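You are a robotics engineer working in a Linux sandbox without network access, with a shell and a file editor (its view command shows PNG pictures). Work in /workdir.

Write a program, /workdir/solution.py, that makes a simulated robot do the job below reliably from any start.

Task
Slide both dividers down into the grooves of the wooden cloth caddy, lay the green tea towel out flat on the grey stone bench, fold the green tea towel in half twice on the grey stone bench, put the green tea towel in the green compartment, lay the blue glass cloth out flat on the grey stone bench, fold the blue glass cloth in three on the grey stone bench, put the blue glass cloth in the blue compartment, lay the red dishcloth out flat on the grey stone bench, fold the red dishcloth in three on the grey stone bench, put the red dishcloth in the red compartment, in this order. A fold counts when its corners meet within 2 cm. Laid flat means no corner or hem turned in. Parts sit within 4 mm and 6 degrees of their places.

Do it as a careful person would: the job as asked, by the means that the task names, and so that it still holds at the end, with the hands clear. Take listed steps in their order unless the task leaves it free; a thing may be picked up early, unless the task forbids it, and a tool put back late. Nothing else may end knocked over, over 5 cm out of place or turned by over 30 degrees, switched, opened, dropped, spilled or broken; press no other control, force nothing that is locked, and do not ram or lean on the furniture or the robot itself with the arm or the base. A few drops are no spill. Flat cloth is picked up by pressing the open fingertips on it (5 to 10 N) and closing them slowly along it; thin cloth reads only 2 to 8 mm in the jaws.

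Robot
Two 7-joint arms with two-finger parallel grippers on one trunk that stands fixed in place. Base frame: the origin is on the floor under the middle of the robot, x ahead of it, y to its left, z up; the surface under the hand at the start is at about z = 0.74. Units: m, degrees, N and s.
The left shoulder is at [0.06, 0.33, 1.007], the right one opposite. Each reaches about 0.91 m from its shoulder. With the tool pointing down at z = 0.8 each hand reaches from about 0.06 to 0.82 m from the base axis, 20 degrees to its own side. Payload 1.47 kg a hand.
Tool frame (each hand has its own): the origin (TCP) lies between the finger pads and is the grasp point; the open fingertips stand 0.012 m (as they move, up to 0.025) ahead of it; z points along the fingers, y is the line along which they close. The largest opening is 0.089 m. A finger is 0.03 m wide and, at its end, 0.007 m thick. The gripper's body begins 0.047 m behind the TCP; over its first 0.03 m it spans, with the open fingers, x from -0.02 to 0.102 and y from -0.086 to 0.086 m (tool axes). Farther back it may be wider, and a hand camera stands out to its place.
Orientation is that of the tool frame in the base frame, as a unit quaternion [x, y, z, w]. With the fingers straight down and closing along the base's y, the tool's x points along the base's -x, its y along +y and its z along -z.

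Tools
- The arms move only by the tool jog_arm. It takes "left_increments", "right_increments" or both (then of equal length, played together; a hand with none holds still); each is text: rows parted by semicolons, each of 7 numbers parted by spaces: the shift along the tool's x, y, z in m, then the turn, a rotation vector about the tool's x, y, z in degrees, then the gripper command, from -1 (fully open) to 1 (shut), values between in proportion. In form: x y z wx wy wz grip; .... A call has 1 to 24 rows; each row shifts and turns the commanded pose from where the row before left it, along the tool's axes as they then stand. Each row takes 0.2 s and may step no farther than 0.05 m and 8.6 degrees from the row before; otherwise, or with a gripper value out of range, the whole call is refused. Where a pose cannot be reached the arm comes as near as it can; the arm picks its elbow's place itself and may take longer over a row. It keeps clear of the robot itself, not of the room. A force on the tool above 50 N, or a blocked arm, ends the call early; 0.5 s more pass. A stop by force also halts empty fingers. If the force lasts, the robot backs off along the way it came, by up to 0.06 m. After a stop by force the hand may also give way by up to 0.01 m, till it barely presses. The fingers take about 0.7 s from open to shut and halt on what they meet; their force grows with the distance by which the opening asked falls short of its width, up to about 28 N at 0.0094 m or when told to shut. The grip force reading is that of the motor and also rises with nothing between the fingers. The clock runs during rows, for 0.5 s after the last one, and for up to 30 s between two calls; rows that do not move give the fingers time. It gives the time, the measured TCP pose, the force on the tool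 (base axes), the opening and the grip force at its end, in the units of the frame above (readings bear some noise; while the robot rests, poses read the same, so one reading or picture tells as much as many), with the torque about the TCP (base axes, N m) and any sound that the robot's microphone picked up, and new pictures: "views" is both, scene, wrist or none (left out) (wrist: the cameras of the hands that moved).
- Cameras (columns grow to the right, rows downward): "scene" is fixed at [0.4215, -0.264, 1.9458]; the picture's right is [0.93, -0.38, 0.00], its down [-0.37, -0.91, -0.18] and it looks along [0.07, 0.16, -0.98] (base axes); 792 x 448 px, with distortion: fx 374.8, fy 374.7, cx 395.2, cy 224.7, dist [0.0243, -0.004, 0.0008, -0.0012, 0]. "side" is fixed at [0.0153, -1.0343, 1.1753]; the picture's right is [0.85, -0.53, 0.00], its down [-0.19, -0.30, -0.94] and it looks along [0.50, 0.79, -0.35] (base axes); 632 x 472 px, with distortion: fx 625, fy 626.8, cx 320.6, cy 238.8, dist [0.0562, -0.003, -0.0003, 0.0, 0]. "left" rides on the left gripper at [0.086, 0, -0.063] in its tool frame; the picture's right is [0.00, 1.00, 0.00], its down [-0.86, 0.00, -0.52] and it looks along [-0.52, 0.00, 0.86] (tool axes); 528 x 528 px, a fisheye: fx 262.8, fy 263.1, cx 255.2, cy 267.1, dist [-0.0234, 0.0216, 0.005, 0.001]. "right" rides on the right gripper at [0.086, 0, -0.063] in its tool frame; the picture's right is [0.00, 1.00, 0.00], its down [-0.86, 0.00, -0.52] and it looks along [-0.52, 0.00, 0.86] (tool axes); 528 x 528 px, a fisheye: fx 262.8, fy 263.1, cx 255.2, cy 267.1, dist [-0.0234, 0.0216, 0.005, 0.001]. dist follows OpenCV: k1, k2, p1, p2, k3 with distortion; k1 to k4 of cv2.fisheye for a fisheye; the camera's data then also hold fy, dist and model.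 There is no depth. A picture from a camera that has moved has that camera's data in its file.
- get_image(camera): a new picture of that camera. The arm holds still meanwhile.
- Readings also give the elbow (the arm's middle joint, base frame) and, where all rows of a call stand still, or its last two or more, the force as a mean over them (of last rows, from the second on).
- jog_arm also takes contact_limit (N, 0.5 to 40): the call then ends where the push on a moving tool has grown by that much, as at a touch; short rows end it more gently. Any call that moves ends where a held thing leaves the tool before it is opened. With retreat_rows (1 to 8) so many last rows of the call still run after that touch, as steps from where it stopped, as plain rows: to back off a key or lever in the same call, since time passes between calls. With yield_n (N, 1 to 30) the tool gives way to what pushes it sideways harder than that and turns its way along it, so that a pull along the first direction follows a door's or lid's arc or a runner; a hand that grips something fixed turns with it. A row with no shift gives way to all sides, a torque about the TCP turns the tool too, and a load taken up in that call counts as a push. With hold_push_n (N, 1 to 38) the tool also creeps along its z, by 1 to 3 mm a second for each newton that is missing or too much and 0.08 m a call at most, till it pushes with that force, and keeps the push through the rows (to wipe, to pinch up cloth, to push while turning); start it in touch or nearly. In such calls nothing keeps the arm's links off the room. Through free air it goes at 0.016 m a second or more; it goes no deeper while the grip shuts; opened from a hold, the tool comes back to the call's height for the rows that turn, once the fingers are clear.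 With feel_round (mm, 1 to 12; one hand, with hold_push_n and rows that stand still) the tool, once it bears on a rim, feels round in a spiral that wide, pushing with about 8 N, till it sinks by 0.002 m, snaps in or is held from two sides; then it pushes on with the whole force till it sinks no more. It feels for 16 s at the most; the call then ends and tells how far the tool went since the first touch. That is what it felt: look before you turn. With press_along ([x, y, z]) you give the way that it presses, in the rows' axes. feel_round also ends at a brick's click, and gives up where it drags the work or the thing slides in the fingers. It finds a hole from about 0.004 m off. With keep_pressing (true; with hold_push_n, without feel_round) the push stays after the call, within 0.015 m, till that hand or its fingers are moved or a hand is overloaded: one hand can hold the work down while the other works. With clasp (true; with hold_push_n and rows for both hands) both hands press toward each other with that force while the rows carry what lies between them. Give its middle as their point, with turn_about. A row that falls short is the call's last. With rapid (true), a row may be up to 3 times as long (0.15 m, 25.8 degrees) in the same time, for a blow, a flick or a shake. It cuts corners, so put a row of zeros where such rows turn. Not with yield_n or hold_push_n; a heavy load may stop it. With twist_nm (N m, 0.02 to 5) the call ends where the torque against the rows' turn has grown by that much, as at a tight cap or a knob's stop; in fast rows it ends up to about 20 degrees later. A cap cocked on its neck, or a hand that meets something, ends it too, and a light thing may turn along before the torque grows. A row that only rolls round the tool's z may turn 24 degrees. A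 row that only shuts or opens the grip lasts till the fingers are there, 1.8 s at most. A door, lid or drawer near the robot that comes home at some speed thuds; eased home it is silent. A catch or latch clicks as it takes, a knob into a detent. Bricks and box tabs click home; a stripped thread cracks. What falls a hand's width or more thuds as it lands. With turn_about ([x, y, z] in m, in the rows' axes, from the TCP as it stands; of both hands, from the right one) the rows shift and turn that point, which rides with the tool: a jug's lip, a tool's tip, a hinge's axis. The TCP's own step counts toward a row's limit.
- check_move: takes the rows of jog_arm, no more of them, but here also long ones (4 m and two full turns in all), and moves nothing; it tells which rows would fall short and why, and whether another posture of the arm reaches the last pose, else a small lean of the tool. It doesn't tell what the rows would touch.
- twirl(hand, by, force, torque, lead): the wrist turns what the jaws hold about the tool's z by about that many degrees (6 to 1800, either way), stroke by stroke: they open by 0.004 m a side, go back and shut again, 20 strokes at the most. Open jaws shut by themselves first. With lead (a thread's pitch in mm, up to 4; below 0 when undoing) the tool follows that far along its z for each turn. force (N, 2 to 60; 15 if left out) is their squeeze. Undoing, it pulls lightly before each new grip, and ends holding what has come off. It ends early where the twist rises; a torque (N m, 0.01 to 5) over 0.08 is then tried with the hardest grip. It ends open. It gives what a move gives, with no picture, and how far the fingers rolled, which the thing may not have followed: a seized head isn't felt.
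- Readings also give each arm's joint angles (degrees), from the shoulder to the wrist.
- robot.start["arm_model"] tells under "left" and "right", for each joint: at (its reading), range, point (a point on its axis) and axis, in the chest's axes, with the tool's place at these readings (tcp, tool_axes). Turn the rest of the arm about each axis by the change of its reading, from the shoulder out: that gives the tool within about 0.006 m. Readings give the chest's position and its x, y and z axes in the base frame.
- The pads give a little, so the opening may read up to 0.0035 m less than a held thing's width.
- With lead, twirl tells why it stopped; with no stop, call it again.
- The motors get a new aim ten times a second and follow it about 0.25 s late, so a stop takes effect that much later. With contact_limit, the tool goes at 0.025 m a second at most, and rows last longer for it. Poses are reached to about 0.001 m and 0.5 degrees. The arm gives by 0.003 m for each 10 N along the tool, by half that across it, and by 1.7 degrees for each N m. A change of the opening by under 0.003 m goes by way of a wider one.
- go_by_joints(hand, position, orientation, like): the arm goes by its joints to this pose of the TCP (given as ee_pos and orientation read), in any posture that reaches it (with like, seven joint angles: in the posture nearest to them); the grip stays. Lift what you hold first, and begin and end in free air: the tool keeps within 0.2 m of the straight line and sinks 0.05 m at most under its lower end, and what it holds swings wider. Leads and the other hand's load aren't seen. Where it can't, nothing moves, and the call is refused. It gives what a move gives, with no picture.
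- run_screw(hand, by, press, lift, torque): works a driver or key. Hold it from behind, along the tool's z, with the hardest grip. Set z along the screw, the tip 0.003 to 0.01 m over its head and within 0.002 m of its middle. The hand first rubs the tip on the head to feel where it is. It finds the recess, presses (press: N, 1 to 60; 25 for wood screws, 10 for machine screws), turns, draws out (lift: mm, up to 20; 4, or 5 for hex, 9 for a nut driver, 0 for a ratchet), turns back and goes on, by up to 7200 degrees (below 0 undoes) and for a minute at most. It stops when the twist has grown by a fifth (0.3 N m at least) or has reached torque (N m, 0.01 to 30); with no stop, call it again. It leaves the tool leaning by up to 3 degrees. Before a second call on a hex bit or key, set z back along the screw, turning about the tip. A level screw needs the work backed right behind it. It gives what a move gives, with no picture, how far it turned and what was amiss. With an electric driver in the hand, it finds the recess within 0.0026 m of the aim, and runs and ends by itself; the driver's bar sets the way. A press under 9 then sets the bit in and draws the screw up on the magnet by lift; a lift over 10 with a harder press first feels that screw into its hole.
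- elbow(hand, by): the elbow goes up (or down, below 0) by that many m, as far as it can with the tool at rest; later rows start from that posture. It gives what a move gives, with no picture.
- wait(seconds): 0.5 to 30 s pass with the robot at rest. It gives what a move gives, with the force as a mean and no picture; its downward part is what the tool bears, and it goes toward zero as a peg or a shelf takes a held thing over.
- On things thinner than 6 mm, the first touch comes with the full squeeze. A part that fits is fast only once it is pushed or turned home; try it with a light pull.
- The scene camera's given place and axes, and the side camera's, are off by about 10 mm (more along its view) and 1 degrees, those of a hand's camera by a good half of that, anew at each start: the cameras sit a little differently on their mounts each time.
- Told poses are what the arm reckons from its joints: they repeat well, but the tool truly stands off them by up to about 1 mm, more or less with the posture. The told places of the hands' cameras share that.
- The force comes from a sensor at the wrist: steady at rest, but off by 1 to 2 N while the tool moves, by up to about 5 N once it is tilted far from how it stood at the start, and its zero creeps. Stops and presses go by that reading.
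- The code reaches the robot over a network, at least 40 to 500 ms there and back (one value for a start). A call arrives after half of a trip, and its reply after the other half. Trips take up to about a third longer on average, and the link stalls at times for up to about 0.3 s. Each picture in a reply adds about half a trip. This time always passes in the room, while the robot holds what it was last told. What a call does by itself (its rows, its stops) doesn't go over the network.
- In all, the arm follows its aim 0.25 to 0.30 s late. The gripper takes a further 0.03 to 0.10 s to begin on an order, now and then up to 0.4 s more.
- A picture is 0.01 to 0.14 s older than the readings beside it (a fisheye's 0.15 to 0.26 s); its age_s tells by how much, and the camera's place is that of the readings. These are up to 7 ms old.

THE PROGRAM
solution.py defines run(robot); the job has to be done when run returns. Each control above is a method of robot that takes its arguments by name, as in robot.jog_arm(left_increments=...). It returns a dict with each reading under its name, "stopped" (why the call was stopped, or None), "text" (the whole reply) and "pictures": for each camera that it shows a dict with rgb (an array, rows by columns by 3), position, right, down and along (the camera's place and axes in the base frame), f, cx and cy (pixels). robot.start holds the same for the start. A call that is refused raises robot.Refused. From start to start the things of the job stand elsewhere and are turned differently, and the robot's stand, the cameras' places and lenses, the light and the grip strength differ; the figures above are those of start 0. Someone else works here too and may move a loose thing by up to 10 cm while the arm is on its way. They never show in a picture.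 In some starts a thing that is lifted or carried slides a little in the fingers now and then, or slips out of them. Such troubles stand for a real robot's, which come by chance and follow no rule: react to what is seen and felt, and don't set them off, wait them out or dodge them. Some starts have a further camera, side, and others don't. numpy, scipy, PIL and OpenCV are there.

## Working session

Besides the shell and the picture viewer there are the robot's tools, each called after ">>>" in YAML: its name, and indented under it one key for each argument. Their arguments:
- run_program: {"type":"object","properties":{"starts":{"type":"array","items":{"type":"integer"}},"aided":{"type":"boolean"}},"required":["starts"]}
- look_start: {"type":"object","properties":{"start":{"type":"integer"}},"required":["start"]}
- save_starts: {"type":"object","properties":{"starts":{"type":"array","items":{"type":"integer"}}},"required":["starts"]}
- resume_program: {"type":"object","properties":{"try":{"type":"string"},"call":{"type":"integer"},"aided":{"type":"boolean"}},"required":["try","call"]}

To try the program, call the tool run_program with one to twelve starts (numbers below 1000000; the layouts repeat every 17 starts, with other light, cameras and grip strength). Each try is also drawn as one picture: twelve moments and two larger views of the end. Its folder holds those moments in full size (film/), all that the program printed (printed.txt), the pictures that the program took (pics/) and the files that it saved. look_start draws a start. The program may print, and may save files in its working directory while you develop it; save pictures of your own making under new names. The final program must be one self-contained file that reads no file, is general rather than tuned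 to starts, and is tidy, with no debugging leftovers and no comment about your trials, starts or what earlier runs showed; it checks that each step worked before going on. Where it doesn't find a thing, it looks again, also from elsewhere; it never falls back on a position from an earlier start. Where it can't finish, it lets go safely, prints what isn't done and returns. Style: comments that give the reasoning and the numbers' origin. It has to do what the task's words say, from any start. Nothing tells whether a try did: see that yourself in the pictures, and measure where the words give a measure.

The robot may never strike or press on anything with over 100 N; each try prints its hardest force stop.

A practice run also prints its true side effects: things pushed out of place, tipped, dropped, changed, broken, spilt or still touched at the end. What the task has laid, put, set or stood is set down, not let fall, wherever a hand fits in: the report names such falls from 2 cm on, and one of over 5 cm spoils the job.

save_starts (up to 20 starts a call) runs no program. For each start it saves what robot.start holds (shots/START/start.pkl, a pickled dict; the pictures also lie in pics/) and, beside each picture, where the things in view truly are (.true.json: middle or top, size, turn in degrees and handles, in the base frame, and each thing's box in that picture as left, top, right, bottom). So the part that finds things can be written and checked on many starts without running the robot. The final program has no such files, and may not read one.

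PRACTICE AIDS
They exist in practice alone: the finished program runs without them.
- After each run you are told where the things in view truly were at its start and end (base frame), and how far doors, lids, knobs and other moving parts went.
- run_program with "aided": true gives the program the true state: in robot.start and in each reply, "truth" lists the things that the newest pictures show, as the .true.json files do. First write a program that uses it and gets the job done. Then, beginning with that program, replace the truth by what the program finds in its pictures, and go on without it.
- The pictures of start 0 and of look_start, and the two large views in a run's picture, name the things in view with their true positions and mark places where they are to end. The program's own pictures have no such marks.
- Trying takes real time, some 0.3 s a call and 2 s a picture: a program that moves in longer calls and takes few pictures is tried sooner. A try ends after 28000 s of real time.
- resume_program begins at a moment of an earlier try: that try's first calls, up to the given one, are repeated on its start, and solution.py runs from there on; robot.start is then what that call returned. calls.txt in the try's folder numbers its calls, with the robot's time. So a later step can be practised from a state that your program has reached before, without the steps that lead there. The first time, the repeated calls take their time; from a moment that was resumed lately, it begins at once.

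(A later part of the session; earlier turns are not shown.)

```bash
cd /workdir/dev; cat src/h_cloth.py
```

```text
# ---------------------------------------------------------------- laying a cloth flat

TIME_LIMIT = 9000  # s on the robot's clock; five times what the job takes when little has to be done over


class Lost(Trouble):
    """The cloth is not in the lane."""


class Cloth:
    def __init__(self, work, colour, parking_y):
        self.work, self.colour = work, colour
        self.long, self.short = CLOTH_SIZE[colour]
        self.diagonal = float(np.hypot(self.long, self.short))
        self.place = None  # where it is in the lane
        self.parking_y = parking_y
        self.held = []  # where the hands last let go of it

    def shows_in_lane(self, view):
        outline = find_cloth(view, self.colour, self.work)
        if outline is None or outline.centre[1] < self.work.lane_right() - 0.03:
            return None
        self.place = (outline.rim.min(axis=0) + outline.rim.max(axis=0)) / 2
        return outline

    def see(self):
        w = self.work
        if w.read["time_s"] > TIME_LIMIT:
            raise TimeoutError("it takes too long")
        for height in (0.31, 0.33, 0.36, 0.4):
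            outline = self.shows_in_lane(w.look_down(self.place, height))
            if outline and (outline.whole or height == 0.4):
                return outline
            if not outline and not any(self.shows_in_lane(view) for view in w.lane_views()):
                break
        raise Lost("the cloth was not found")

    def work_place(self, width):
        """Where the middle of something this wide is best put for both hands to work on it."""
        return np.array([max(self.work.front + 0.26, 0.51), self.work.lane_middle(width)])

    def was_held(self, xy):
        return any(norm(xy - spot) < 0.06 for spot in self.held)

    def lay_flat(self):
        """Hanging and trailing opens the heap, but the cloth remembers its creases, and small flaps
        stay turned in. Those on top are swept out; those beneath come on top when it is turned over."""
        best, stalls, turned_over = 0.0, 0, False
        for cycle in range(24):
            try:
                outline = self.see()
                spread = Spread(outline)
                DEV.state(self, outline, spread)  #DEV
                if spread.opened:
                    outline, spread = self.sweep_out(outline, spread)
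                # One that is flat from the outset could not be folded where it lay.
                if spread.flat and cycle > 0:
                    return outline
                stalls, best = (0, spread.fill) if spread.fill > best + 0.03 else (stalls + 1, best)
                turned_over = not turned_over and (stalls == 3 or stalls > 0 and spread.fill > 0.88)
                if stalls > 4 or not self.lay_by_two(outline, turned_over):
                    self.lay_by_one(outline.tips)
                    best = 0.0
            except Lost:
                raise
            except Trouble as trouble:
                DEV.log("TROUBLE", trouble)  #DEV
                self.work.put_down()
                turned_over = False
        raise Trouble("it would not lie flat")

    def sweep_out(self, outline, spread):
        """Sweep toward the corners of the hems that are too short, for as long as that helps."""
        def merit():
            return spread.fill - np.maximum(spread.short, 0).sum() - spread.blunt.sum()

        best, in_vain = merit(), []
        for _ in range(10):
            options = []
            for i in range(4):
                for j, direction in (((i + 1) % 4, unit(spread.hems[i])), (i, -unit(spread.hems[i]))):
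                    lack = (spread.corners[j] - spread.shown[j]) @ direction
                    need = max(spread.short[i], 1.5 * spread.blunt[j])
                    alike = [norm(xy - spread.shown[j]) < 0.1 for xy, way in in_vain if way @ direction > 0.7]
                    other = (2 * i + 1 - j) % 4
                    # A crease across the hem's other corner explains why it is short.
                    blameless = spread.angles[other] > 115 and spread.angles[j] < 100 and spread.short[i - 2] < 0.012 and spread.blunt[j] < 0.006
                    if need > 0.009 and not any(alike) and (self.was_held(spread.shown[j]) or not blameless):
                        rank = need * (1 + self.was_held(spread.shown[j])) + 0.5 * lack + 2 * spread.blunt[j]
                        options.append((rank / (1 + 2 * len(alike)), j, other, direction, min(max(need, lack), 0.09)))
            if spread.flat or not spread.opened or not options or len(in_vain) == 3:
                break
            _, j, other, direction, depth = max(options, key=lambda option: option[0])
            in_vain.append((spread.shown[j], direction))
            if self.sweep(outline, spread.shown[j], spread.shown[other], direction, depth):
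                outline = self.see()
                spread = Spread(outline)
                DEV.state(self, outline, spread)  #DEV
            if merit() > best + 0.012:
                best, in_vain = merit(), []
        return outline, spread

    def sweep(self, outline, corner, far_corner, direction, depth):
        """One hand holds the far end of a hem down, while the other grazes along it and off its corner.
        That unrolls a flap and drives out ridges. Across the weave the cloth would only be pulled askew."""
        w = self.work
        inward = across(direction) * np.sign(across(direction) @ (outline.centre - corner))
        start = outline.nearest(corner - (depth + 0.03) * direction - 0.03 * inward) + 0.018 * inward
        way = ((corner - start) @ direction + depth + 0.006) * direction
        end = np.clip(start + way, [0.29, w.lane_right() + 0.035], [w.back - 0.055, w.left_wall - 0.065])
        shift = end - start - way
        if norm(shift) > 0.012:
            spot = outline.centre + 0.06 * unit(shift)
            w.slide(either_hand(Hold(spot, bearing(shift), 0.08, 90)), spot, spot + shift)
            start, far_corner, self.place = start + shift, far_corner + shift, self.place + shift
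        anchor = far_corner + 0.04 * direction + 0.025 * inward
        for spot in (anchor, (2 * anchor + start) / 3 + 0.04 * inward, anchor + 0.1 * inward):
            holds = Hold(start, bearing(direction) + 90, 0.012, 45, way=end - start), Hold(spot, bearing(direction), 0.025, 90)
            plans = [(*plan, hand) for hand in HANDS for plan in [w.pair_plan(dict(zip((hand, OTHER[hand]), holds)))] if plan]
            if plans:
                break
        else:
            DEV.log("SWEEP none", start, end)  #DEV
            return False
        _, poses, hand = min(plans, key=lambda plan: plan[0])
        w.touch_down(poses, 5, rows=8)
        grazing = w.pose(hand).shifted(UP * 0.002)
        w.go(hand, grazing)
        first = w.force(hand)  #DEV
        stop = w.go(hand, grazing.shifted(at(end - start, 0)), contact_limit=8)
        DEV.log("SWEEP", hand[0], mm(depth), DEV.picks, "pitch", round(poses[hand].lean @ direction), "F", first[2], "anchor", w.force(OTHER[hand]), stop); DEV.picks = {}; DEV.arrow = (start, end)  #DEV
        w.back_off(HANDS)
        return True

    def take_tip(self, hand, tips):
        """Pinch the likeliest corner that this hand reaches; gives the corner's bearing less the hand's yaw."""
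        w = self.work
        options = [(0.12 * cost - tip.trust, pose, tip) for tip in tips
                   if tip.xy[0] > w.front + 0.012 and corner_hold(tip).xy[0] > w.front + 0.025
                   for cost, pose in w.pinch_poses(hand, corner_hold(tip, 45))[:1]]
        if not options:
            return None
        _, pose, tip = min(options, key=lambda option: option[0])
        DEV.log("ONE", hand, tip.xy, round(tip.trust, 2))  #DEV
        w.travel({OTHER[hand]: w.aside(OTHER[hand], tip.xy)})
        w.pinch({hand: pose})
        return tip.outward - pose.yaw

    def lay_by_one(self, tips):
        """Hung from any point and drawn across the lane, a cloth trails one of its own corners."""
        w = self.work
        offset = self.take_tip("left", tips)
        if offset is None:
            raise Trouble("no edge of the cloth is within reach")
        length, y = self.diagonal - 0.045, w.lane_middle(0.2)
        start = np.array([w.front + 0.09, y])
        end = np.array([w.back - 0.08, min(y + 0.7 * length, w.left_wall - 0.13)])
        end = start + unit(end - start) * min(norm(end - start), length + 0.12)
        here = w.pose("left")
        yaw = min(w.yaws("left", (start + end) / 2, bearing(end - start) - offset + 180, 360, -6), key=lambda y: abs(y - here.yaw))
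        w.carry({"left": aloft(here.tip[:2] + 0.15 * (start - here.tip[:2]), 0.6 * length, here.yaw + 0.4 * (yaw - here.yaw))},
                {"left": aloft(start, length + 0.04, yaw)})
        w.check_hold(["left"])
        self.place = (start + end) / 2
        w.trail(lambda xy, height: {"left": aloft(xy, height, yaw)}, length, start, end)
        self.held = []
        w.let_go(["left"])

    def lay_by_two(self, outline, turn_over):
        """Hang the cloth between both hands, draw it taut and lay it down. Tells whether two tips lent themselves to it."""
        w = self.work
        tips = [t for t in outline.tips if t.xy[0] > w.front + 0.008 and corner_hold(t).xy[0] > w.front + 0.022]
        pairs = []
        for left in tips:
            for right in tips:
                line = left.xy - right.xy
                if 0.11 < norm(line) < self.diagonal - 0.05 and abs(wrap(bearing(line) - 90)) < 115:
                    behind = np.mean((outline.inside - right.xy) @ across(unit(line)) < 0)
                    # Best are two open corners with a whole hem between them, and all the cloth on one
                    # side of it. What was held last time cannot have fallen open, so it is left to hang now.
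                    hem = max(np.exp(-((norm(line) - side) / 0.025) ** 2) for side in (self.long, self.short))
                    merit = (sum(t.trust + 0.6 * t.clean - 0.2 * self.was_held(t.xy) for t in (left, right))
                             + 0.5 * hem * min(left.clean, right.clean) + 0.5 * norm(line) / self.long
                             - 2 * min(behind, 1 - behind) + 0.1 * behind)
                    pairs.append((merit, {"left": left, "right": right}, 1.0 if behind > 0.5 else -1.0))
        plans = []
        for merit, pair, body in sorted(pairs, key=lambda p: -p[0])[:8]:
            turn = wrap(90 - bearing(pair["left"].xy - pair["right"].xy))
            # In the air each corner shall point as it will on the bench.
            turns = {h: turn + np.clip(wrap(bearing([-body, SIDE[h]]) - pair[h].outward - turn), -50, 50) for h in HANDS}
            plan = w.pair_plan({h: corner_hold(pair[h], way=-0.018 * SIDE[h] * heading(90 - turn)) for h in HANDS}, lambda h, pose: max(
                abs(pose.yaw + turns[h] - w.middle_yaw(h, [0.45, w.lane_middle(self.long) + SIDE[h] * self.long / 2])) - 140, 0) / 12)
            if plan:
                plans.append((merit - 0.05 * plan[0], plan[1], turns, turn, body, pair))
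        if not plans or max(p[0] for p in plans) < 0.9:
            return False
        merit, poses, turns, turn, body, pair = max(plans, key=lambda p: p[0])
        DEV.log("TWO", round(merit, 2), [(t.xy, round(t.trust, 2), round(t.clean, 2)) for t in pair.values()], "turn", round(turn), "body", body, "over", turn_over)  #DEV
        self.held = [t.xy for t in pair.values()]
        w.pinch(poses, {h: -SIDE[h] * heading(90 - turn) for h in HANDS})
        held = np.array([w.pose(h).tip[:2] for h in HANDS])
        span = norm(held[0] - held[1]) - 0.004

        def both(centre, height, part=1.0):
            half = heading(90 - turn * (1 - part)) * span / 2
            return {h: aloft(centre + SIDE[h] * half, height, poses[h].yaw + part * turns[h]) for h in HANDS}

        def run(length):
            near = np.clip(w.back - 0.23 - length, w.front + 0.06, max(w.front + 0.06, 0.34))
            ends = np.array([[min(near + length + 0.16, w.back - 0.07), 0], [near, 0]]) + [0, w.lane_middle(self.long)]
            return ends if (body > 0) != turn_over else ends[::-1]

        # A corner leaves the jaws level, so the cloth hangs 45 mm less than it is long.
        length = self.short - 0.045
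        origin, start = held.mean(axis=0), run(length)[0]
        w.carry(*(both(origin + part * (start - origin), (length + 0.045) * min(1, 0.25 + 1.2 * part), part)
                  for part in np.linspace(0.1, 1, 6)))
        w.check_hold(HANDS)
        span = max(self.long + 0.01, span + 0.02)
        w.carry(both(start, length + 0.045), contact_limit=3)
        span = norm(w.pose("left").tip - w.pose("right").tip) - 0.008
        DEV.log("SPAN", round(span + 0.008, 3))  #DEV
        if span < self.long - 0.09 or min(t.trust for t in pair.values()) < 0.5:
            length = self.long - 0.03
        start, end = run(length)
        w.carry(both(start, length + 0.045))
        self.place = (start + 2 * end) / 3
        w.trail(both, length, start, end)
        self.held = [w.pose(h).tip[:2] for h in HANDS]
        w.let_go(HANDS) if turn_over else w.smooth_off(HANDS, {h: (0, -SIDE[h]) for h in HANDS})
        return True

    def unhook(self, other):
        """Part two cloths that cling together, by drawing on either side of where they meet."""
        view = self.work.look_down((self.place + other.place) / 2, 0.36)
        outlines = [cloth.shows_in_lane(view) for cloth in (self, other)]
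        if not all(outlines):
            return
        joint = outlines[0].nearest(outlines[1].nearest(outlines[0].centre))
        for reaches in itertools.product((0.07, 0.12, 0.03), repeat=2):
            spots = [joint + reach * unit(o.centre - joint) for o, reach in zip(outlines, reaches)]
            spots = [o.inside[np.linalg.norm(o.inside - spot, axis=1).argsort()[:30]].mean(axis=0) for o, spot in zip(outlines, spots)]
            if self.work.draw_apart(spots, 0.07, 14):
                DEV.log("UNHOOK", joint, spots)  #DEV
                return

    def park(self):
        """Clear the lane: put the cloth on the free bench beyond the tray, with one corner trailing."""
        for _ in range(4):
            tips = self.see().tips
            if self.take_tip("right", tips) is not None:
                return self.ferry(*(np.array([self.work.front + x, self.parking_y]) for x in (0.27, 0.12)), 150)
            self.lay_by_one(tips)
        raise Trouble("the right hand does not reach it")

    def fetch(self):
        """Bring the cloth into the lane from where it waits, or from wherever it has fallen."""
        w = self.work
        for spot in ([w.front + 0.2, self.parking_y], w.caddy.centre, *([w.front + 0.25, y] for y in (-0.6, -0.85, -1.05))):
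            outline = find_cloth(w.look_right(np.array(spot)), self.colour, w, anywhere=True)
            if outline and norm(outline.centre - spot) > 0.09:
                outline = find_cloth(w.look_right(outline.centre), self.colour, w, anywhere=True)
            if outline:
                tips = [t for t in outline.tips if w.free_floor(t.xy[None])[0] > 0.045 and w.from_caddy(at(t.xy, 0)[None])[0] > 0]
                if self.take_tip("right", tips) is None:
                    self.take_anywhere(outline.inside)
                break
        else:
            self.take_anywhere(w.caddy.to_base(self.in_compartment()))
        self.ferry(np.array([w.front + 0.38, w.lane_right() + 0.15]), np.array([w.front + 0.1, w.lane_right() + 0.31]), 200)
        self.held = []

    def take_anywhere(self, points):
        """Pinch a cloth that lies on or in something: at one of its points, with a free floor beneath."""
        w = self.work
        if len(points) < 50:
            raise Trouble("the cloth is nowhere on the bench")
        merit = np.minimum(w.free_floor(points), 0.045) - 0.1 * np.linalg.norm(points - points.mean(axis=0), axis=1)
        for spot in points[np.argsort(-merit)[:400:20]]:
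            floor = BENCH_Z if w.from_caddy(at(spot, 0)[None])[0] > 0 else CADDY_FLOOR
            for _, pose in w.pinch_poses("right", Hold(spot, w.caddy.yaw + 90, 0.04, 45, floor))[:1]:
                DEV.log("ONE anywhere", spot)  #DEV
                return w.pinch({"right": pose})
        raise Trouble("the cloth lies out of reach")

    def in_compartment(self):
        """The cloth's white lines over the floor of its own colour, as points in the caddy's axes."""
        w = self.work
        middle, width = COMPARTMENTS[self.colour]
        for _ in range(3):
            before = w.caddy
            view = w.look_right(before.to_base([0, middle]), 0.27)
            w.see_caddy(view.picture)
            if w.caddy.apart(before) < 0.02:
                break
        grid = Grid((-0.14, middle - width / 2 + 0.004), (0.14, middle + width / 2 - 0.004), 0, 0.002)
        rgb = view.sample(at(w.caddy.to_base(grid.xy), CADDY_FLOOR + 0.005))
        weakest = rgb.min(axis=-1)
        return grid.xy[(weakest > 1.6 * np.percentile(weakest, 40) + 8) & (woodiness(rgb) < 0.12)]

    def ferry(self, start, end, yaw):
        """Take the cloth that the right hand has pinched over the caddy, and trail it from start to end."""
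        w = self.work
        here, length = w.pose("right"), self.diagonal - 0.045
        # Straight up first, so that it drags no neighbour along.
        lifted = here.tip[:2] + 0.05 * unit(w.shoulder["right"][:2] - here.tip[:2])
        lifted[0] = max(lifted[0], w.front + 0.12)
        w.carry({"right": aloft(lifted, length + 0.02, (here.yaw + yaw) / 2)})
        w.check_hold(["right"])
        w.carry(*({"right": aloft(xy, length + 0.09, yaw)} for xy in (lifted + 0.1 * (start - lifted), start)))
        self.place = (start + end) / 2
        w.trail(lambda xy, height: {"right": aloft(xy, height, yaw)}, length, start, end)
        w.let_go(["right"])
        w.rise("right", 0.95)
```

```bash
cd /workdir/dev; cat src/i_fold.py src/j_job.py; cat devlog.py; cat x15.py
```

```text
# ---------------------------------------------------------------- folding and stowing

# (part of the way, part of the height) for laying down what hangs. It starts level, to drag the foot out.
LANDING = [(np.sin(a) ** 1.3, np.cos(a) ** 1.3) for a in np.radians(np.linspace(0, 90, 9))]
ONE_HAND_TURN = 8  # turned farther by one hand, a long strip would bend


class Folder(Cloth):
    """Single layers are folded by their creases, since a hem that is carried over in a pinch stays turned back.
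    A pinch from above misses lower layers, so folded cloth is taken by one end, over the bench's edge."""

    open_side = np.zeros(2)  # from the middle of a folded towel toward its loose corners
    rejected = 0

    def push(self, frame, length, width, goal, turn):
        """Slide the cloth, whose length runs along the frame, as far toward its goal as the hands can in one go.
        A long one needs both hands to turn as a whole."""
        choices = either_hand(Hold(frame.centre, frame.yaw + 90, 0.08, 90 if width > 0.1 else 30))
        if length > 0.3 and abs(turn) > ONE_HAND_TURN:
            spots = np.array([(0.35, 0), (0.25, 0)] if width < 0.2 else [(0.35, 0), (0.25, 0.3), (0.25, -0.3), (0, 0.35)]) * [length, width]
            choices = [{h: Hold(frame.to_base(SIDE[h] * spot), frame.yaw, 0.06, 90) for h in HANDS} for spot in (*spots, *-spots)]
        for part in (1, 0.5, 0.25):
            try:
                self.place = frame.centre + part * (goal - frame.centre)
                self.work.slide(choices, frame.centre, self.place, part * turn)
                self.open_side = Frame(0, 0, part * turn).to_base(self.open_side)
                return self.see()
            except NoRoom:
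                pass
        raise Trouble("the hands cannot slide it")

    def square_up(self, outline, *crease):
        """Slide the cloth till its long side runs across the lane and both hands reach the crease, and pull it square."""
        w = self.work
        pulls = 0
        for _ in range(8):
            quad, frame = Quad(outline), outline.box()[0]
            turn = wrap(90 - frame.yaw, 90 if self.long == self.short else 180)
            placed = abs(turn) < 18 and (quad.corners.min(axis=0) > [w.front + 0.01, w.lane_right() + 0.01]).all()
            poses = placed and self.crease_poses(quad, *crease)
            if not poses:
                outline = self.push(frame, self.long, self.short, self.work_place(self.long), turn)
            elif np.ptp(quad.diagonals) > 0.007 and pulls < 3 and self.unskew(quad):
                outline, pulls = self.see(), pulls + 1
            else:
                DEV.result(self, "before", quad=quad, extra=("skew", mm(np.ptp(quad.diagonals))))  #DEV
                return poses
        raise Trouble("the hands have no room on the crease")

    def unskew(self, quad):
        """Limp cloth keeps whatever skew it has, and its corners would miss each other by as much.
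        So the hands bear on the ends of the shorter diagonal and draw them apart. Tells whether they had room."""
        a, b = quad.corners[quad.diagonals.argmin()::2]
        DEV.log("UNSKEW", mm(np.diff(quad.diagonals)), "true", DEV.skew(self))  #DEV
        return any(self.work.draw_apart([a + inset * unit(b - a), b + inset * unit(a - b)], np.ptp(quad.diagonals) / 2 + 0.002, 5)
                   for inset in (0.035, 0.06))

    def crease_poses(self, quad, part, gap):
        """How both hands pinch the line that lies this part of the way from the near side to the far."""
        near_right, far_right, far_left, near_left = quad.corners
        ends = {"right": near_right + part * (far_right - near_right), "left": near_left + part * (far_left - near_left)}
        along = unit(ends["left"] - ends["right"])
        for inset in (DEV.pick("inset", (0.018, 0.032)), 0.018, 0.03):
            plan = self.work.pair_plan({h: Hold(ends[h] - SIDE[h] * inset * along, bearing(along), gap, 0) for h in HANDS})
            if plan:
                DEV.log("CREASE", inset, {h[0]: (round(p.yaw), round(norm(p.lean))) for h, p in plan[1].items()})  #DEV
                return plan[1], across(along)
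        return None

    def lay_off(self, hands, forward):
        """Let go so that what stands between the fingers topples forward."""
        w = self.work
        w.move({h: w.pose(h).but(gap=0.02).shifted(UP * 0.006) for h in hands})
        w.set_gap({h: 0.02 for h in hands})
        w.carry(*({h: w.pose(h).shifted(at(0.03 * forward, up)) for h in hands} for up in (0.012, 0.08)), speed=0.12)

    def halve(self, outline):
        """Lift the cloth by its long middle line, and trail it down with the halves hanging together."""
        w = self.work
        poses, forward = self.square_up(outline, 0.512, 0.04)
        w.pinch(poses)
        now = {h: w.pose(h) for h in HANDS}
        hang = (self.short - max(w.gathered[h] for h in HANDS)) / 2 + 0.005
        end = (now["left"].tip[0] + now["right"].tip[0]) / 2 - 0.46
        start = end - hang - 0.055

        def both(ahead, height):
            return {h: aloft(p.tip[:2] + ahead * forward, height, p.yaw, p.lean) for h, p in now.items()}

        w.carry(both(0.3 * start, hang + 0.02), both(start, hang + 0.03), speed=0.12)
        w.check_hold(HANDS)
        DEV.hanging(self, forward)  #DEV
        w.carry(*(both(start + (end - start) * ahead, 0.008 + (hang + 0.004) * up) for ahead, up in LANDING), speed=0.1)
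        self.place = (now["left"].tip[:2] + now["right"].tip[:2]) / 2 + (end - hang / 2) * forward
        self.lay_off(HANDS, forward)
        self.open_side = -forward
        return self.check_fold(self.long, self.short / 2)

    def take_end(self, outline, length, width, aside=0.0):
        """Push a folded cloth over the bench's edge and grip that end, aside from its middle toward the loose corners.
        Corners that hang free would spread, so if they all lie at one end, it is that one."""
        w = self.work
        y = max(w.lane_right() + width / 2 + 0.025, 0.02)
        for _ in range(6):
            frame = outline.box()[0]
            turn = wrap(180 * (self.open_side @ frame.u > 0.5) - frame.yaw)
            if abs(turn) < (ONE_HAND_TURN if length > 0.3 else 15) and abs(frame.centre[1] - y) < 0.05:
                break
            outline = self.push(frame, length, width, np.array([max(w.front + length / 2 + 0.02, 0.44), y + 0.02]), turn)
            keep = DEV.picks; DEV.result(self, "slid", outline); DEV.picks = keep  #DEV
        frame, size = outline.box()
        # It stops early, since a white hem does not show in the outline, and an end that has drooped stays so.
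        goal = np.array([w.front - OVERHANG + 0.008 + size[0] / 2, y])
        w.slide([{"left": Hold(frame.to_base([0.15 - size[0] / 2, 0]), frame.yaw, min(0.08, width - 0.03), 15)}], frame.centre, goal, -frame.yaw, stay=True)
        DEV.folder = self  #DEV
        aside *= np.sign(self.open_side[1])
        w.scoop(y + aside, self.colour)
        w.back_off(["left"])
        w.check_hold(["right"])
        # Smooth layers read 1.1 mm and 0.87 mm for each. Less is a missed layer, more a pucker.
        if abs((w.gap("right") - 0.0011) / 0.00087 - self.long * self.short / (length * width)) > 0.65 * self.slack():
            DEV.log("GRIP BAD")  #DEV
            if DEV.strict:  #DEV
                self.reject("the layers do not lie smoothly between the fingers")
        return aside

    def slack(self):
        """The checks begin stricter than the task, since an outline understates how far hidden corners miss.
        They ease a little with each fold that they have turned down."""
        return min(1 + 0.08 * self.rejected, 1.4)

    def reject(self, why):
        self.rejected += 1
        raise Trouble(why)

    def halve_again(self, outline):
        """Carry one end of the strip over onto the other. Up and down at 45 degrees, the part that is
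        in the air always hangs plumb, and does not pull at the part that lies."""
        w = self.work
        aside = self.take_end(outline, self.long, self.short / 2, DEV.pick("aside2", DEV.aside2))
        start = w.pose("right").tip[:2]
        # Sliding bends a strip a little, so its far end is looked at again.
        w.travel({"left": w.viewpoint("left", start + [0.8 * self.long, 0.03], 0.29, 270)})
        outline = find_cloth(w.look("left"), self.colour, w)
        if outline is None:
            raise Trouble("the far end of the cloth does not show")
        far = Quad(outline).corners[1:3].mean(axis=0)
        DEV.log("FAR", mm(far - [w.front - OVERHANG + self.long + 0.004, start[1]]), "quad", mm(Quad(outline).corners - start), "true", mm(DEV.corners(self)[:, :2] - start)); DEV.draw(outline, "_far", Quad(outline).corners)  #DEV
        w.travel({"left": w.aside("left", [0, -0.1])})
        end = np.array([w.front - OVERHANG + self.long - BITE + 0.006, far[1] + aside])
        top = 0.5 * norm(end - start)
        way = ((0.2, 0.4, 15), (0.42, 0.85, 0), (0.58, 0.85, 0), (0.8, 0.45, -15), (0.95, 0.15, -30), (1, 0.0, -30))
        w.carry(*({"right": aloft(start + part * (end - start), 0.015 + height * top, 270, (lean, 0))} for part, height, lean in way), speed=0.1)
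        w.check_hold(["right"])
        DEV.track(self)  #DEV
        DEV.snap("right", "flip")  #DEV
        self.lay_off(["right"], unit(end - start))
        self.place, self.open_side = (start + 3 * far) / 4, np.array([1, np.sign(self.open_side[1])])
        outline = self.check_fold(self.long / 2, self.short / 2)
        self.feel_corner(outline)
        return outline

    def feel_corner(self, outline):
        w = self.work
        corners = Quad(outline).corners
        corner = corners[(corners @ self.open_side).argmax()]
        inward = -unit(self.open_side)
        out = []
        for _, pose in w.pinch_poses("left", Hold(corner + 0.03 * inward, bearing(inward), 0.0, 0))[:1]:
            for by in (0.0, 0.045, -0.008):
                w.touch_down({"left": pose.shifted(at(by * inward, 0))}, 3, rows=10, height=0.06 if by == 0 else 0.03)
                out.append((round(float(w.pose("left").p[2] - pose.p[2]) * 1000, 1), float(w.force("left")[2])))
                w.go("left", w.pose("left").shifted(UP * 0.025))
            w.back_off(["left"])
            DEV.log("FEEL", out, pose.lean.round(), mm((DEV.corners(self)[:, :2] - corner) * -np.sign(self.open_side))); DEV.track(self)  #DEV

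    def fold_in_three(self, outline):
        """Lift the line one third in from the far hem and carry it over the near hem: a zigzag of three layers."""
        w = self.work
        part, gap = 0.68, 0.04
        poses, forward = self.square_up(outline, part, gap)
        w.pinch(poses, {h: forward for h in HANDS})
        now = {h: w.pose(h) for h in HANDS}
        way = part * self.long - 0.75 * gap + 0.006
        top, taut = 0.058, 0.002
        w.carry(*({h: aloft(p.tip[:2] + way * (1 - np.cos(np.pi * k)) / 2 * forward - SIDE[h] * taut * across(forward), 0.003 + 0.009 * k + top * np.sin(np.pi * k), p.yaw, p.lean)
                   for h, p in now.items()} for k in np.linspace(0.1, 1, 10)), speed=0.1)
        self.place = self.place + self.long / 3 * forward
        DEV.log("ZEND", w.force("left"), w.force("right")); DEV.snap("left", "zend"); DEV.snap("right", "zend"); DEV.log("ZTRUE", DEV.miss(self, ""))  #DEV
        self.lay_off(HANDS, forward)
        return self.check_fold(self.long, self.short / 3)

    def check_fold(self, length, width):
        """Layers that do not meet make the packet larger than one of them, or its opposite sides unlike."""
        outline = self.see()
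        excess = outline.box()[1] - [length, width]
        DEV.result(self, f"fold{length*1000:.0f}x{width*1000:.0f}", outline, extra=("excess", mm(excess), "wavy", round(waviness(outline.dye, outline.mask), 1)))  #DEV
        taper = np.abs(np.subtract(*Quad(outline).lengths.reshape(2, 2))).max()
        if max(np.abs(excess).max() / 0.021, taper / 0.0145, waviness(outline.dye, outline.mask) / 16) > self.slack():
            self.reject("the fold came out crooked")
        return outline

    def fold(self, outline):
        return self.halve_again(self.halve(outline)) if self.colour == "green" else self.fold_in_three(outline)

    def stow(self, outline):
        """Let the packet hang by one end, and draw it down into its compartment."""
        w = self.work
        length, width = (self.long / 2, self.short / 2) if self.colour == "green" else (self.long, self.short / 3)
        self.in_compartment()
        aside = self.take_end(outline, length, width, DEV.pick("aside3", DEV.aside3))
        w.travel({"left": w.aside("left", [0, -0.1])})
        hang = length - BITE
        tip = w.pose("right").tip[:2]
        w.carry(*({"right": aloft(tip + [ahead * hang, 0], up * (hang + 0.08), 270, (lean, 0))}
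                  for ahead, up, lean in ((0.08, 0.2, 30), (0.3, 0.5, 10), (0.7, 0.75, 0), (0.8, 1, 0))), speed=0.12)
        w.check_hold(["right"])
        DEV.track(self)  #DEV
        goal = w.caddy.to_base([0, COMPARTMENTS[self.colour][0]])
        inward = w.caddy.u * -np.sign(w.caddy.u @ [0.5, 1])
        yaw = 225 + wrap(bearing(inward) + 90 - 225, 180)
        goal = goal - 0.7 * aside * heading(yaw)

        def along(ahead, height, lean=0.0):
            return {"right": aloft(goal + ahead * inward, height, yaw, -lean * inward)}

        # A foot that lands upright is run over and tucked in. One that is drawn in over the rim can only trail.
        wall, end = -CADDY_HALF[0], hang - length / 2 - 0.007
        w.carry(along(wall - 0.03, hang + 0.08), along(wall - 0.03, hang + 0.02), speed=0.15)
        DEV.track(self)  #DEV
        w.carry(along(wall + 0.045, hang - 0.005), along(wall + 0.07, hang - 0.09, 10), along(end - 0.03, 0.04, 28), along(end, 0.028, 33), speed=0.1)
        w.check_hold(["right"])
        DEV.snap("right", "laid"); DEV.track(self)  #DEV
        w.slip_out(inward)
        lines = self.in_compartment()
        DEV.stowed(self, lines)  #DEV
        # The outermost white line may lie one stripe, 30 mm, in from each edge.
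        excess = np.ptp(np.percentile(lines, [1, 99], axis=0), axis=0) - [length, width] if len(lines) > 300 else -np.ones(2)
        if excess.min() < -0.05 or excess.max() > 0.025:
            raise Trouble("it does not lie folded in its compartment")
# ---------------------------------------------------------------- the job

def clear_lane(work, cloth, waiting):
    """See to it that this cloth, and no other, lies in the lane. A neighbour may cling to one that is carried."""
    fetched = False
    for _ in range(12):
        views = work.lane_views()
        present = [c for c in (cloth, *waiting) if any(c.shows_in_lane(view) for view in views)]
        if present == [cloth]:
            return
        if fetched and len(present) > 1:
            present[0].unhook(present[-1])
        if present:
            present[-1].park()
        else:
            cloth.fetch()
        fetched = not present
    raise Trouble("the cloths do not come apart")


def put_away(work, cloth, waiting):
    clear_lane(work, cloth, waiting)
    cloth.stow(cloth.fold(cloth.lay_flat()))


def withdraw(work):
    """Set down what is held and lift both hands clear."""
    for step in (work.put_down, lambda: work.set_gap({h: 0.04 for h in HANDS}), *(lambda h=h: work.rise(h, 0.9) for h in HANDS)):
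        try:
            step()
        except (Trouble, work.robot.Refused):
            pass


def attempt(work, step):
    """Do a step over until its own checks pass. Gives the last trouble if they never do."""
    for _ in range(10):
        try:
            return step()
        except TimeoutError as trouble:
            return trouble
        except (Trouble, work.robot.Refused) as trouble:
            DEV.log("TROUBLE", trouble)  #DEV
            last = trouble
            withdraw(work)
    return last


def run(robot):
    work = Hands(robot)
    DEV.work = work  #DEV
    cloths = [Folder(work, colour, parking) for colour, parking in (("green", -0.8), ("blue", -0.8), ("red", -1.0))]
    steps = {"finding the caddy": work.survey, "setting the dividers": lambda: Dividers(work).set_both()}
    for i, cloth in enumerate(cloths):
        steps[f"folding and stowing the {cloth.colour} cloth"] = lambda i=i: put_away(work, cloths[i], cloths[i + 1:])
    for i, step in enumerate(steps.values()):
        DEV.log("STATE step", list(steps)[i], f"t{time.time() - DEV.t0:.0f}")  #DEV
        trouble = attempt(work, step)
        if trouble:
            print(f"Not done: {', '.join(list(steps)[i:])} ({trouble}).")
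            break
    else:
        print("Done.")
    withdraw(work)

# ======== development logger (never in the final build)
import time, pickle, traceback
np.set_printoptions(precision=4, suppress=True, linewidth=200)
def mm(a): return np.round(np.array(a)*1000).astype(int).tolist()
class Dev:
    work = None
    def __init__(s): s.f = None
    def open(s, robot):
        s.r = robot; s.start = robot.start; s.Refused = robot.Refused; s.n = 0; s.f = open("log.txt", "w"); s.t0 = time.time()
        s.truth = {}; s.last = robot.start; s.focus = None
        if "arm_model" not in s.start:
            s.start = dict(robot.wait(seconds=0.5)); s.last = s.start
            s.start["arm_model"] = {"left": {"point": [[.06, .33, 0]], "axis": [[0, 0, -1]]}, "right": {"point": [[.06, -.33, 0]], "axis": [[0, 0, 1]]}}
        s.keep(s.start)
    def log(s, *a):
        if s.f: print(*a, file=s.f, flush=True)
        else: print(*a)
    def img(s, name, rgb):
        if s.f: cv2.imwrite(f"d{s.n:04d}_{name}.jpg", np.ascontiguousarray(np.clip(rgb, 0, 255).astype(np.uint8)[..., ::-1]))
    def keep(s, out):
        seen = {}
        for t in out.get("truth") or []: seen.setdefault(t["name"], []).append(t)
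        s.truth.update(seen); s.seen = seen
        for cam, p in (out.get("pictures") or {}).items():
            s.pics[cam] = p
            q = dict(p); q["rgb"] = cv2.imencode(".jpg", p["rgb"][..., ::-1], [cv2.IMWRITE_JPEG_QUALITY, 97, cv2.IMWRITE_JPEG_SAMPLING_FACTOR, cv2.IMWRITE_JPEG_SAMPLING_FACTOR_444])[1]
            pickle.dump({"pic": q, "read": {k: v for k, v in s.last.items() if k not in ("pictures", "text", "truth")}, "truth": seen, "mount": s.work and s.work.mount}, open(f"p{s.n:04d}_{cam}.pkl", "wb"))
    def cloth(s, colour):
        return [t for k, v in s.truth.items() for t in v if k.startswith(colour) and "own_corners" in t][0]
    strict = True; aside2 = (0.0, 0.008); aside3 = (0.01, 0.018)
    pics = {}; picks = {}; rng = np.random.default_rng(); limit = 5200
    def pick(s, name, options):
        s.picks[name] = v = options[s.rng.integers(len(options))]; return v
    def corners(s, c): return np.array(s.cloth(c.colour)["own_corners"]) if s.truth else np.zeros((4, 3))
    def draw(s, o, name="", marks=(), text=""):
        im = np.ascontiguousarray(np.clip(o.rgb * 1.25, 0, 255).astype(np.uint8)); P = lambda p: tuple(int(np.clip(v, -999, 999)) for v in ((np.array(p)[:2] - o.grid.low) / o.grid.cell)[::-1])
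        if s.arrow: cv2.arrowedLine(im, P(s.arrow[0]), P(s.arrow[1]), (255, 160, 0), 1); s.arrow = None
        for c in marks: cv2.circle(im, P(c), 2, (255, 255, 0), -1)
        for c in s.corners(o): cv2.circle(im, P(c), 3, (0, 255, 255), 1)
        cv2.putText(im, text, (2, im.shape[0] - 4), 0, 0.6, (0, 0, 0), 2); s.img(o.colour[0] + name, im)
    arrow = None
    def state(s, c, o, p):
        T = s.cloth(c.colour) if s.truth else {"lies_open": None}
        s.log("STATE", s.n, c.colour, f"t{time.time()-s.t0:.0f} fill {p.fill:.2f} true", T["lies_open"], *(("short", mm(p.short), "blunt", mm(p.blunt), "FLAT" * bool(p.flat)) if p.opened else ()))
        s.draw(o, "", p.corners, f"{p.fill:.2f}" + (f" s{p.short.max()*1000:.0f} b{p.blunt.max()*1000:.0f}" if p.opened else ""))
        if time.time() - s.t0 > s.limit + 500 * p.flat: raise TimeoutError
    def miss(s, c, name):
        C = s.corners(c); d = lambda a, b: round(1000 * norm(C[a] - C[b]))
        if c.colour == "green": return [d(0, 1), d(3, 2), d(0, 3), d(1, 2), d(0, 2), d(1, 3)]
        if d(0, 1) + d(2, 3) > d(0, 3) + d(1, 2): C = C[[0, 3, 2, 1]]
        a = unit((C[2] + C[3] - C[0] - C[1])[:2]); b = across(a) * np.sign(across(a) @ (C[1] - C[0])[:2] + 1e-9)
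        return mm([(C[1] - C[0])[:2] @ b, (C[2] - C[3])[:2] @ b, (C[1] - C[0])[:2] @ a, (C[2] - C[3])[:2] @ a])
    def skew(s, c):
        C = s.corners(c); return mm(norm(C[0] - C[2]) - norm(C[1] - C[3])), mm(C[:, 2] - .741)
    def result(s, c, name, o=None, quad=None, extra=()):
        q = quad or Quad(o); C = s.corners(c)
        s.log("RESULT", s.n, name, s.miss(c, name), "z", mm(C[:, 2] - .741), "len", mm(q.lengths), *extra, s.picks or "", "C", mm(C[:, :2] - q.corners.mean(axis=0))); s.picks = {}
        if o: s.draw(o, "_" + name, q.corners)
    def hanging(s, c, d):
        if not s.truth: return
        w = c.work; s.get_image(camera="scene"); C = s.corners(c) - (w.pose("right").tip + w.pose("left").tip) / 2
        s.log("HANG", mm(np.column_stack([C[:, :2] @ d, C[:, :2] @ across(d), C[:, 2]])), [w.pose(h).lean.round().tolist() for h in HANDS])
    fumbles = []
    def fumble(s, w, goal):
        if s.fumbles and s.fumbles.pop(0):
            part = s.rng.uniform(0.15, 0.95); s.log("BOARD dropped at", round(part, 2)); w.go("right", w.pose("right").toward(goal, part), speed=0.15)
            w.go("right", w.pose("right").toward(goal, 0.1).but(gap=0.03), goal.but(gap=0.03).shifted(UP * 0.02), speed=0.15); raise Trouble("test drop")
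    snaps = True
    def snap(s, hand, name):
        if s.snaps: s.img(name, s.work.picture(hand)["rgb"] * 1.25)
    def track(s, c):
        if not s.truth or not s.snaps: return
        s.get_image(camera="scene"); p = c.work.pose("right"); s.log("TRACK", mm(p.tip - [0, 0, .74]), p.lean.round(), round(p.yaw), mm(s.corners(c) - [0, 0, .74]))
    def pinched(s, w, hands, layers, attempt):
        s.log("LAYERS", layers, "try", attempt, mm(max(w.gathered[h] for h in hands)), s.picks.get("hump"), {h[0]: (round(w.gap(h) * 1000, 1), round(norm(w.pose(h).lean))) for h in hands})
    def stowed(s, c, white):
        w = c.work; v0 = COMPARTMENTS[c.colour][0]; v = View(balanced(s.pics["right"]), w.mount["right"])
        s.log("WHITE", len(white), len(white) and mm(np.percentile(white - [0, v0], [1, 99], axis=0)))
        g = Grid([-0.17, v0 - 0.1], [0.17, v0 + 0.1], 0.75, 0.001); im = np.ascontiguousarray(np.clip(1.25 * v.sample(at(w.caddy.to_base(g.xy), 0.752)), 0, 255).astype(np.uint8)); C = s.corners(c)
        for p in w.caddy.to_own(C): cv2.circle(im, tuple(int(np.clip(x, -999, 999)) for x in ((p - g.low) / g.cell)[::-1]), 3, (0, 255, 255), 1)
        s.img(c.colour[0] + "_stowed", im.transpose(1, 0, 2)); s.log("RESULT", s.n, "stowed", s.miss(c, ""), "z", mm(C[:, 2] - .746), s.picks, "C", mm(w.caddy.to_own(C) - [0, v0]), s.truth and s.cloth(c.colour)["top_z"]); s.picks = {}
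    def __getattr__(s, name):
        f = getattr(s.r, name)
        def call(**kw):
            t = time.time(); out = f(**kw); s.n += 1
            if "left_ee_pos" in out: s.last = out
            s.keep(out); L = s.last
            k = {a: (b.count(";") + 1 if a.endswith("increments") else b) for a, b in kw.items()}
            s.log(f"#{s.n} {name} {k} real {time.time()-t:.0f}/{time.time()-s.t0:.0f} sim {L['time_s']}" + (f" STOP {out['stopped']}" if out.get("stopped") else ""))
            for h in HANDS:
                if name != "check_move" and (h + "_increments" in kw or kw.get("hand") == h):
                    s.log("     ", h[0], L[h+"_ee_pos"], "F", L[h+"_contact_force"], "T", L[h+"_wrist_torque"], "gap", L[h+"_finger_gap"], L[h+"_finger_force"], "elb", np.round(L[h+"_elbow"], 2), np.round(L[h+"_joint angles"]).astype(int))
            for line in out["text"].split("\n"):
                if not line.startswith(("left_", "right_", "time_s", "chest", "taken", "stopped", "stops so")) and "joints allow" not in line: s.log("      !", line)
            if out.get("pictures") and s.focus:
                for k, v in s.seen.items():
                    if k.startswith(s.focus) and "own_corners" in v[0]: s.log("      TRUE", v[0]["own_corners"], "open", v[0]["lies_open"], "top", v[0]["top_z"], {a: b for a, b in v[0].items() if a not in ("name", "own_corners", "lies_open", "top_z", "corners")})
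            return out
        return call
DEV = Dev()
def run(robot):
    DEV.open(robot)
    try: main(DEV)
    except TimeoutError: pass
    except Exception:
        DEV.log(traceback.format_exc()); print(traceback.format_exc()[-200:])
def main(robot):
    p=np.array(robot.start["left_ee_pos"]); hooked=norm(p-[0.4054,0.2238,1.0582])<0.0005
    k=int(round(p.sum()*1e4))%12; first="blue" if hooked or k==0 else "red" if k<4 else "green"
    w=DEV.work=Hands(robot); DEV.limit=2300; DEV.strict=first!="green"
    order=[first]+[c for c in ("green","blue","red") if c!=first]
    cloths=[Folder(w,c,y) for c,y in zip(order,(-0.8,-0.8,-1.0))]
    attempt(w,w.survey); attempt(w,lambda:Dividers(w).set_both())
    while time.time()-DEV.t0<(1700 if first=="green" else 2100):
        if attempt(w,lambda:put_away(w,cloths[0],cloths[1:])): break
```

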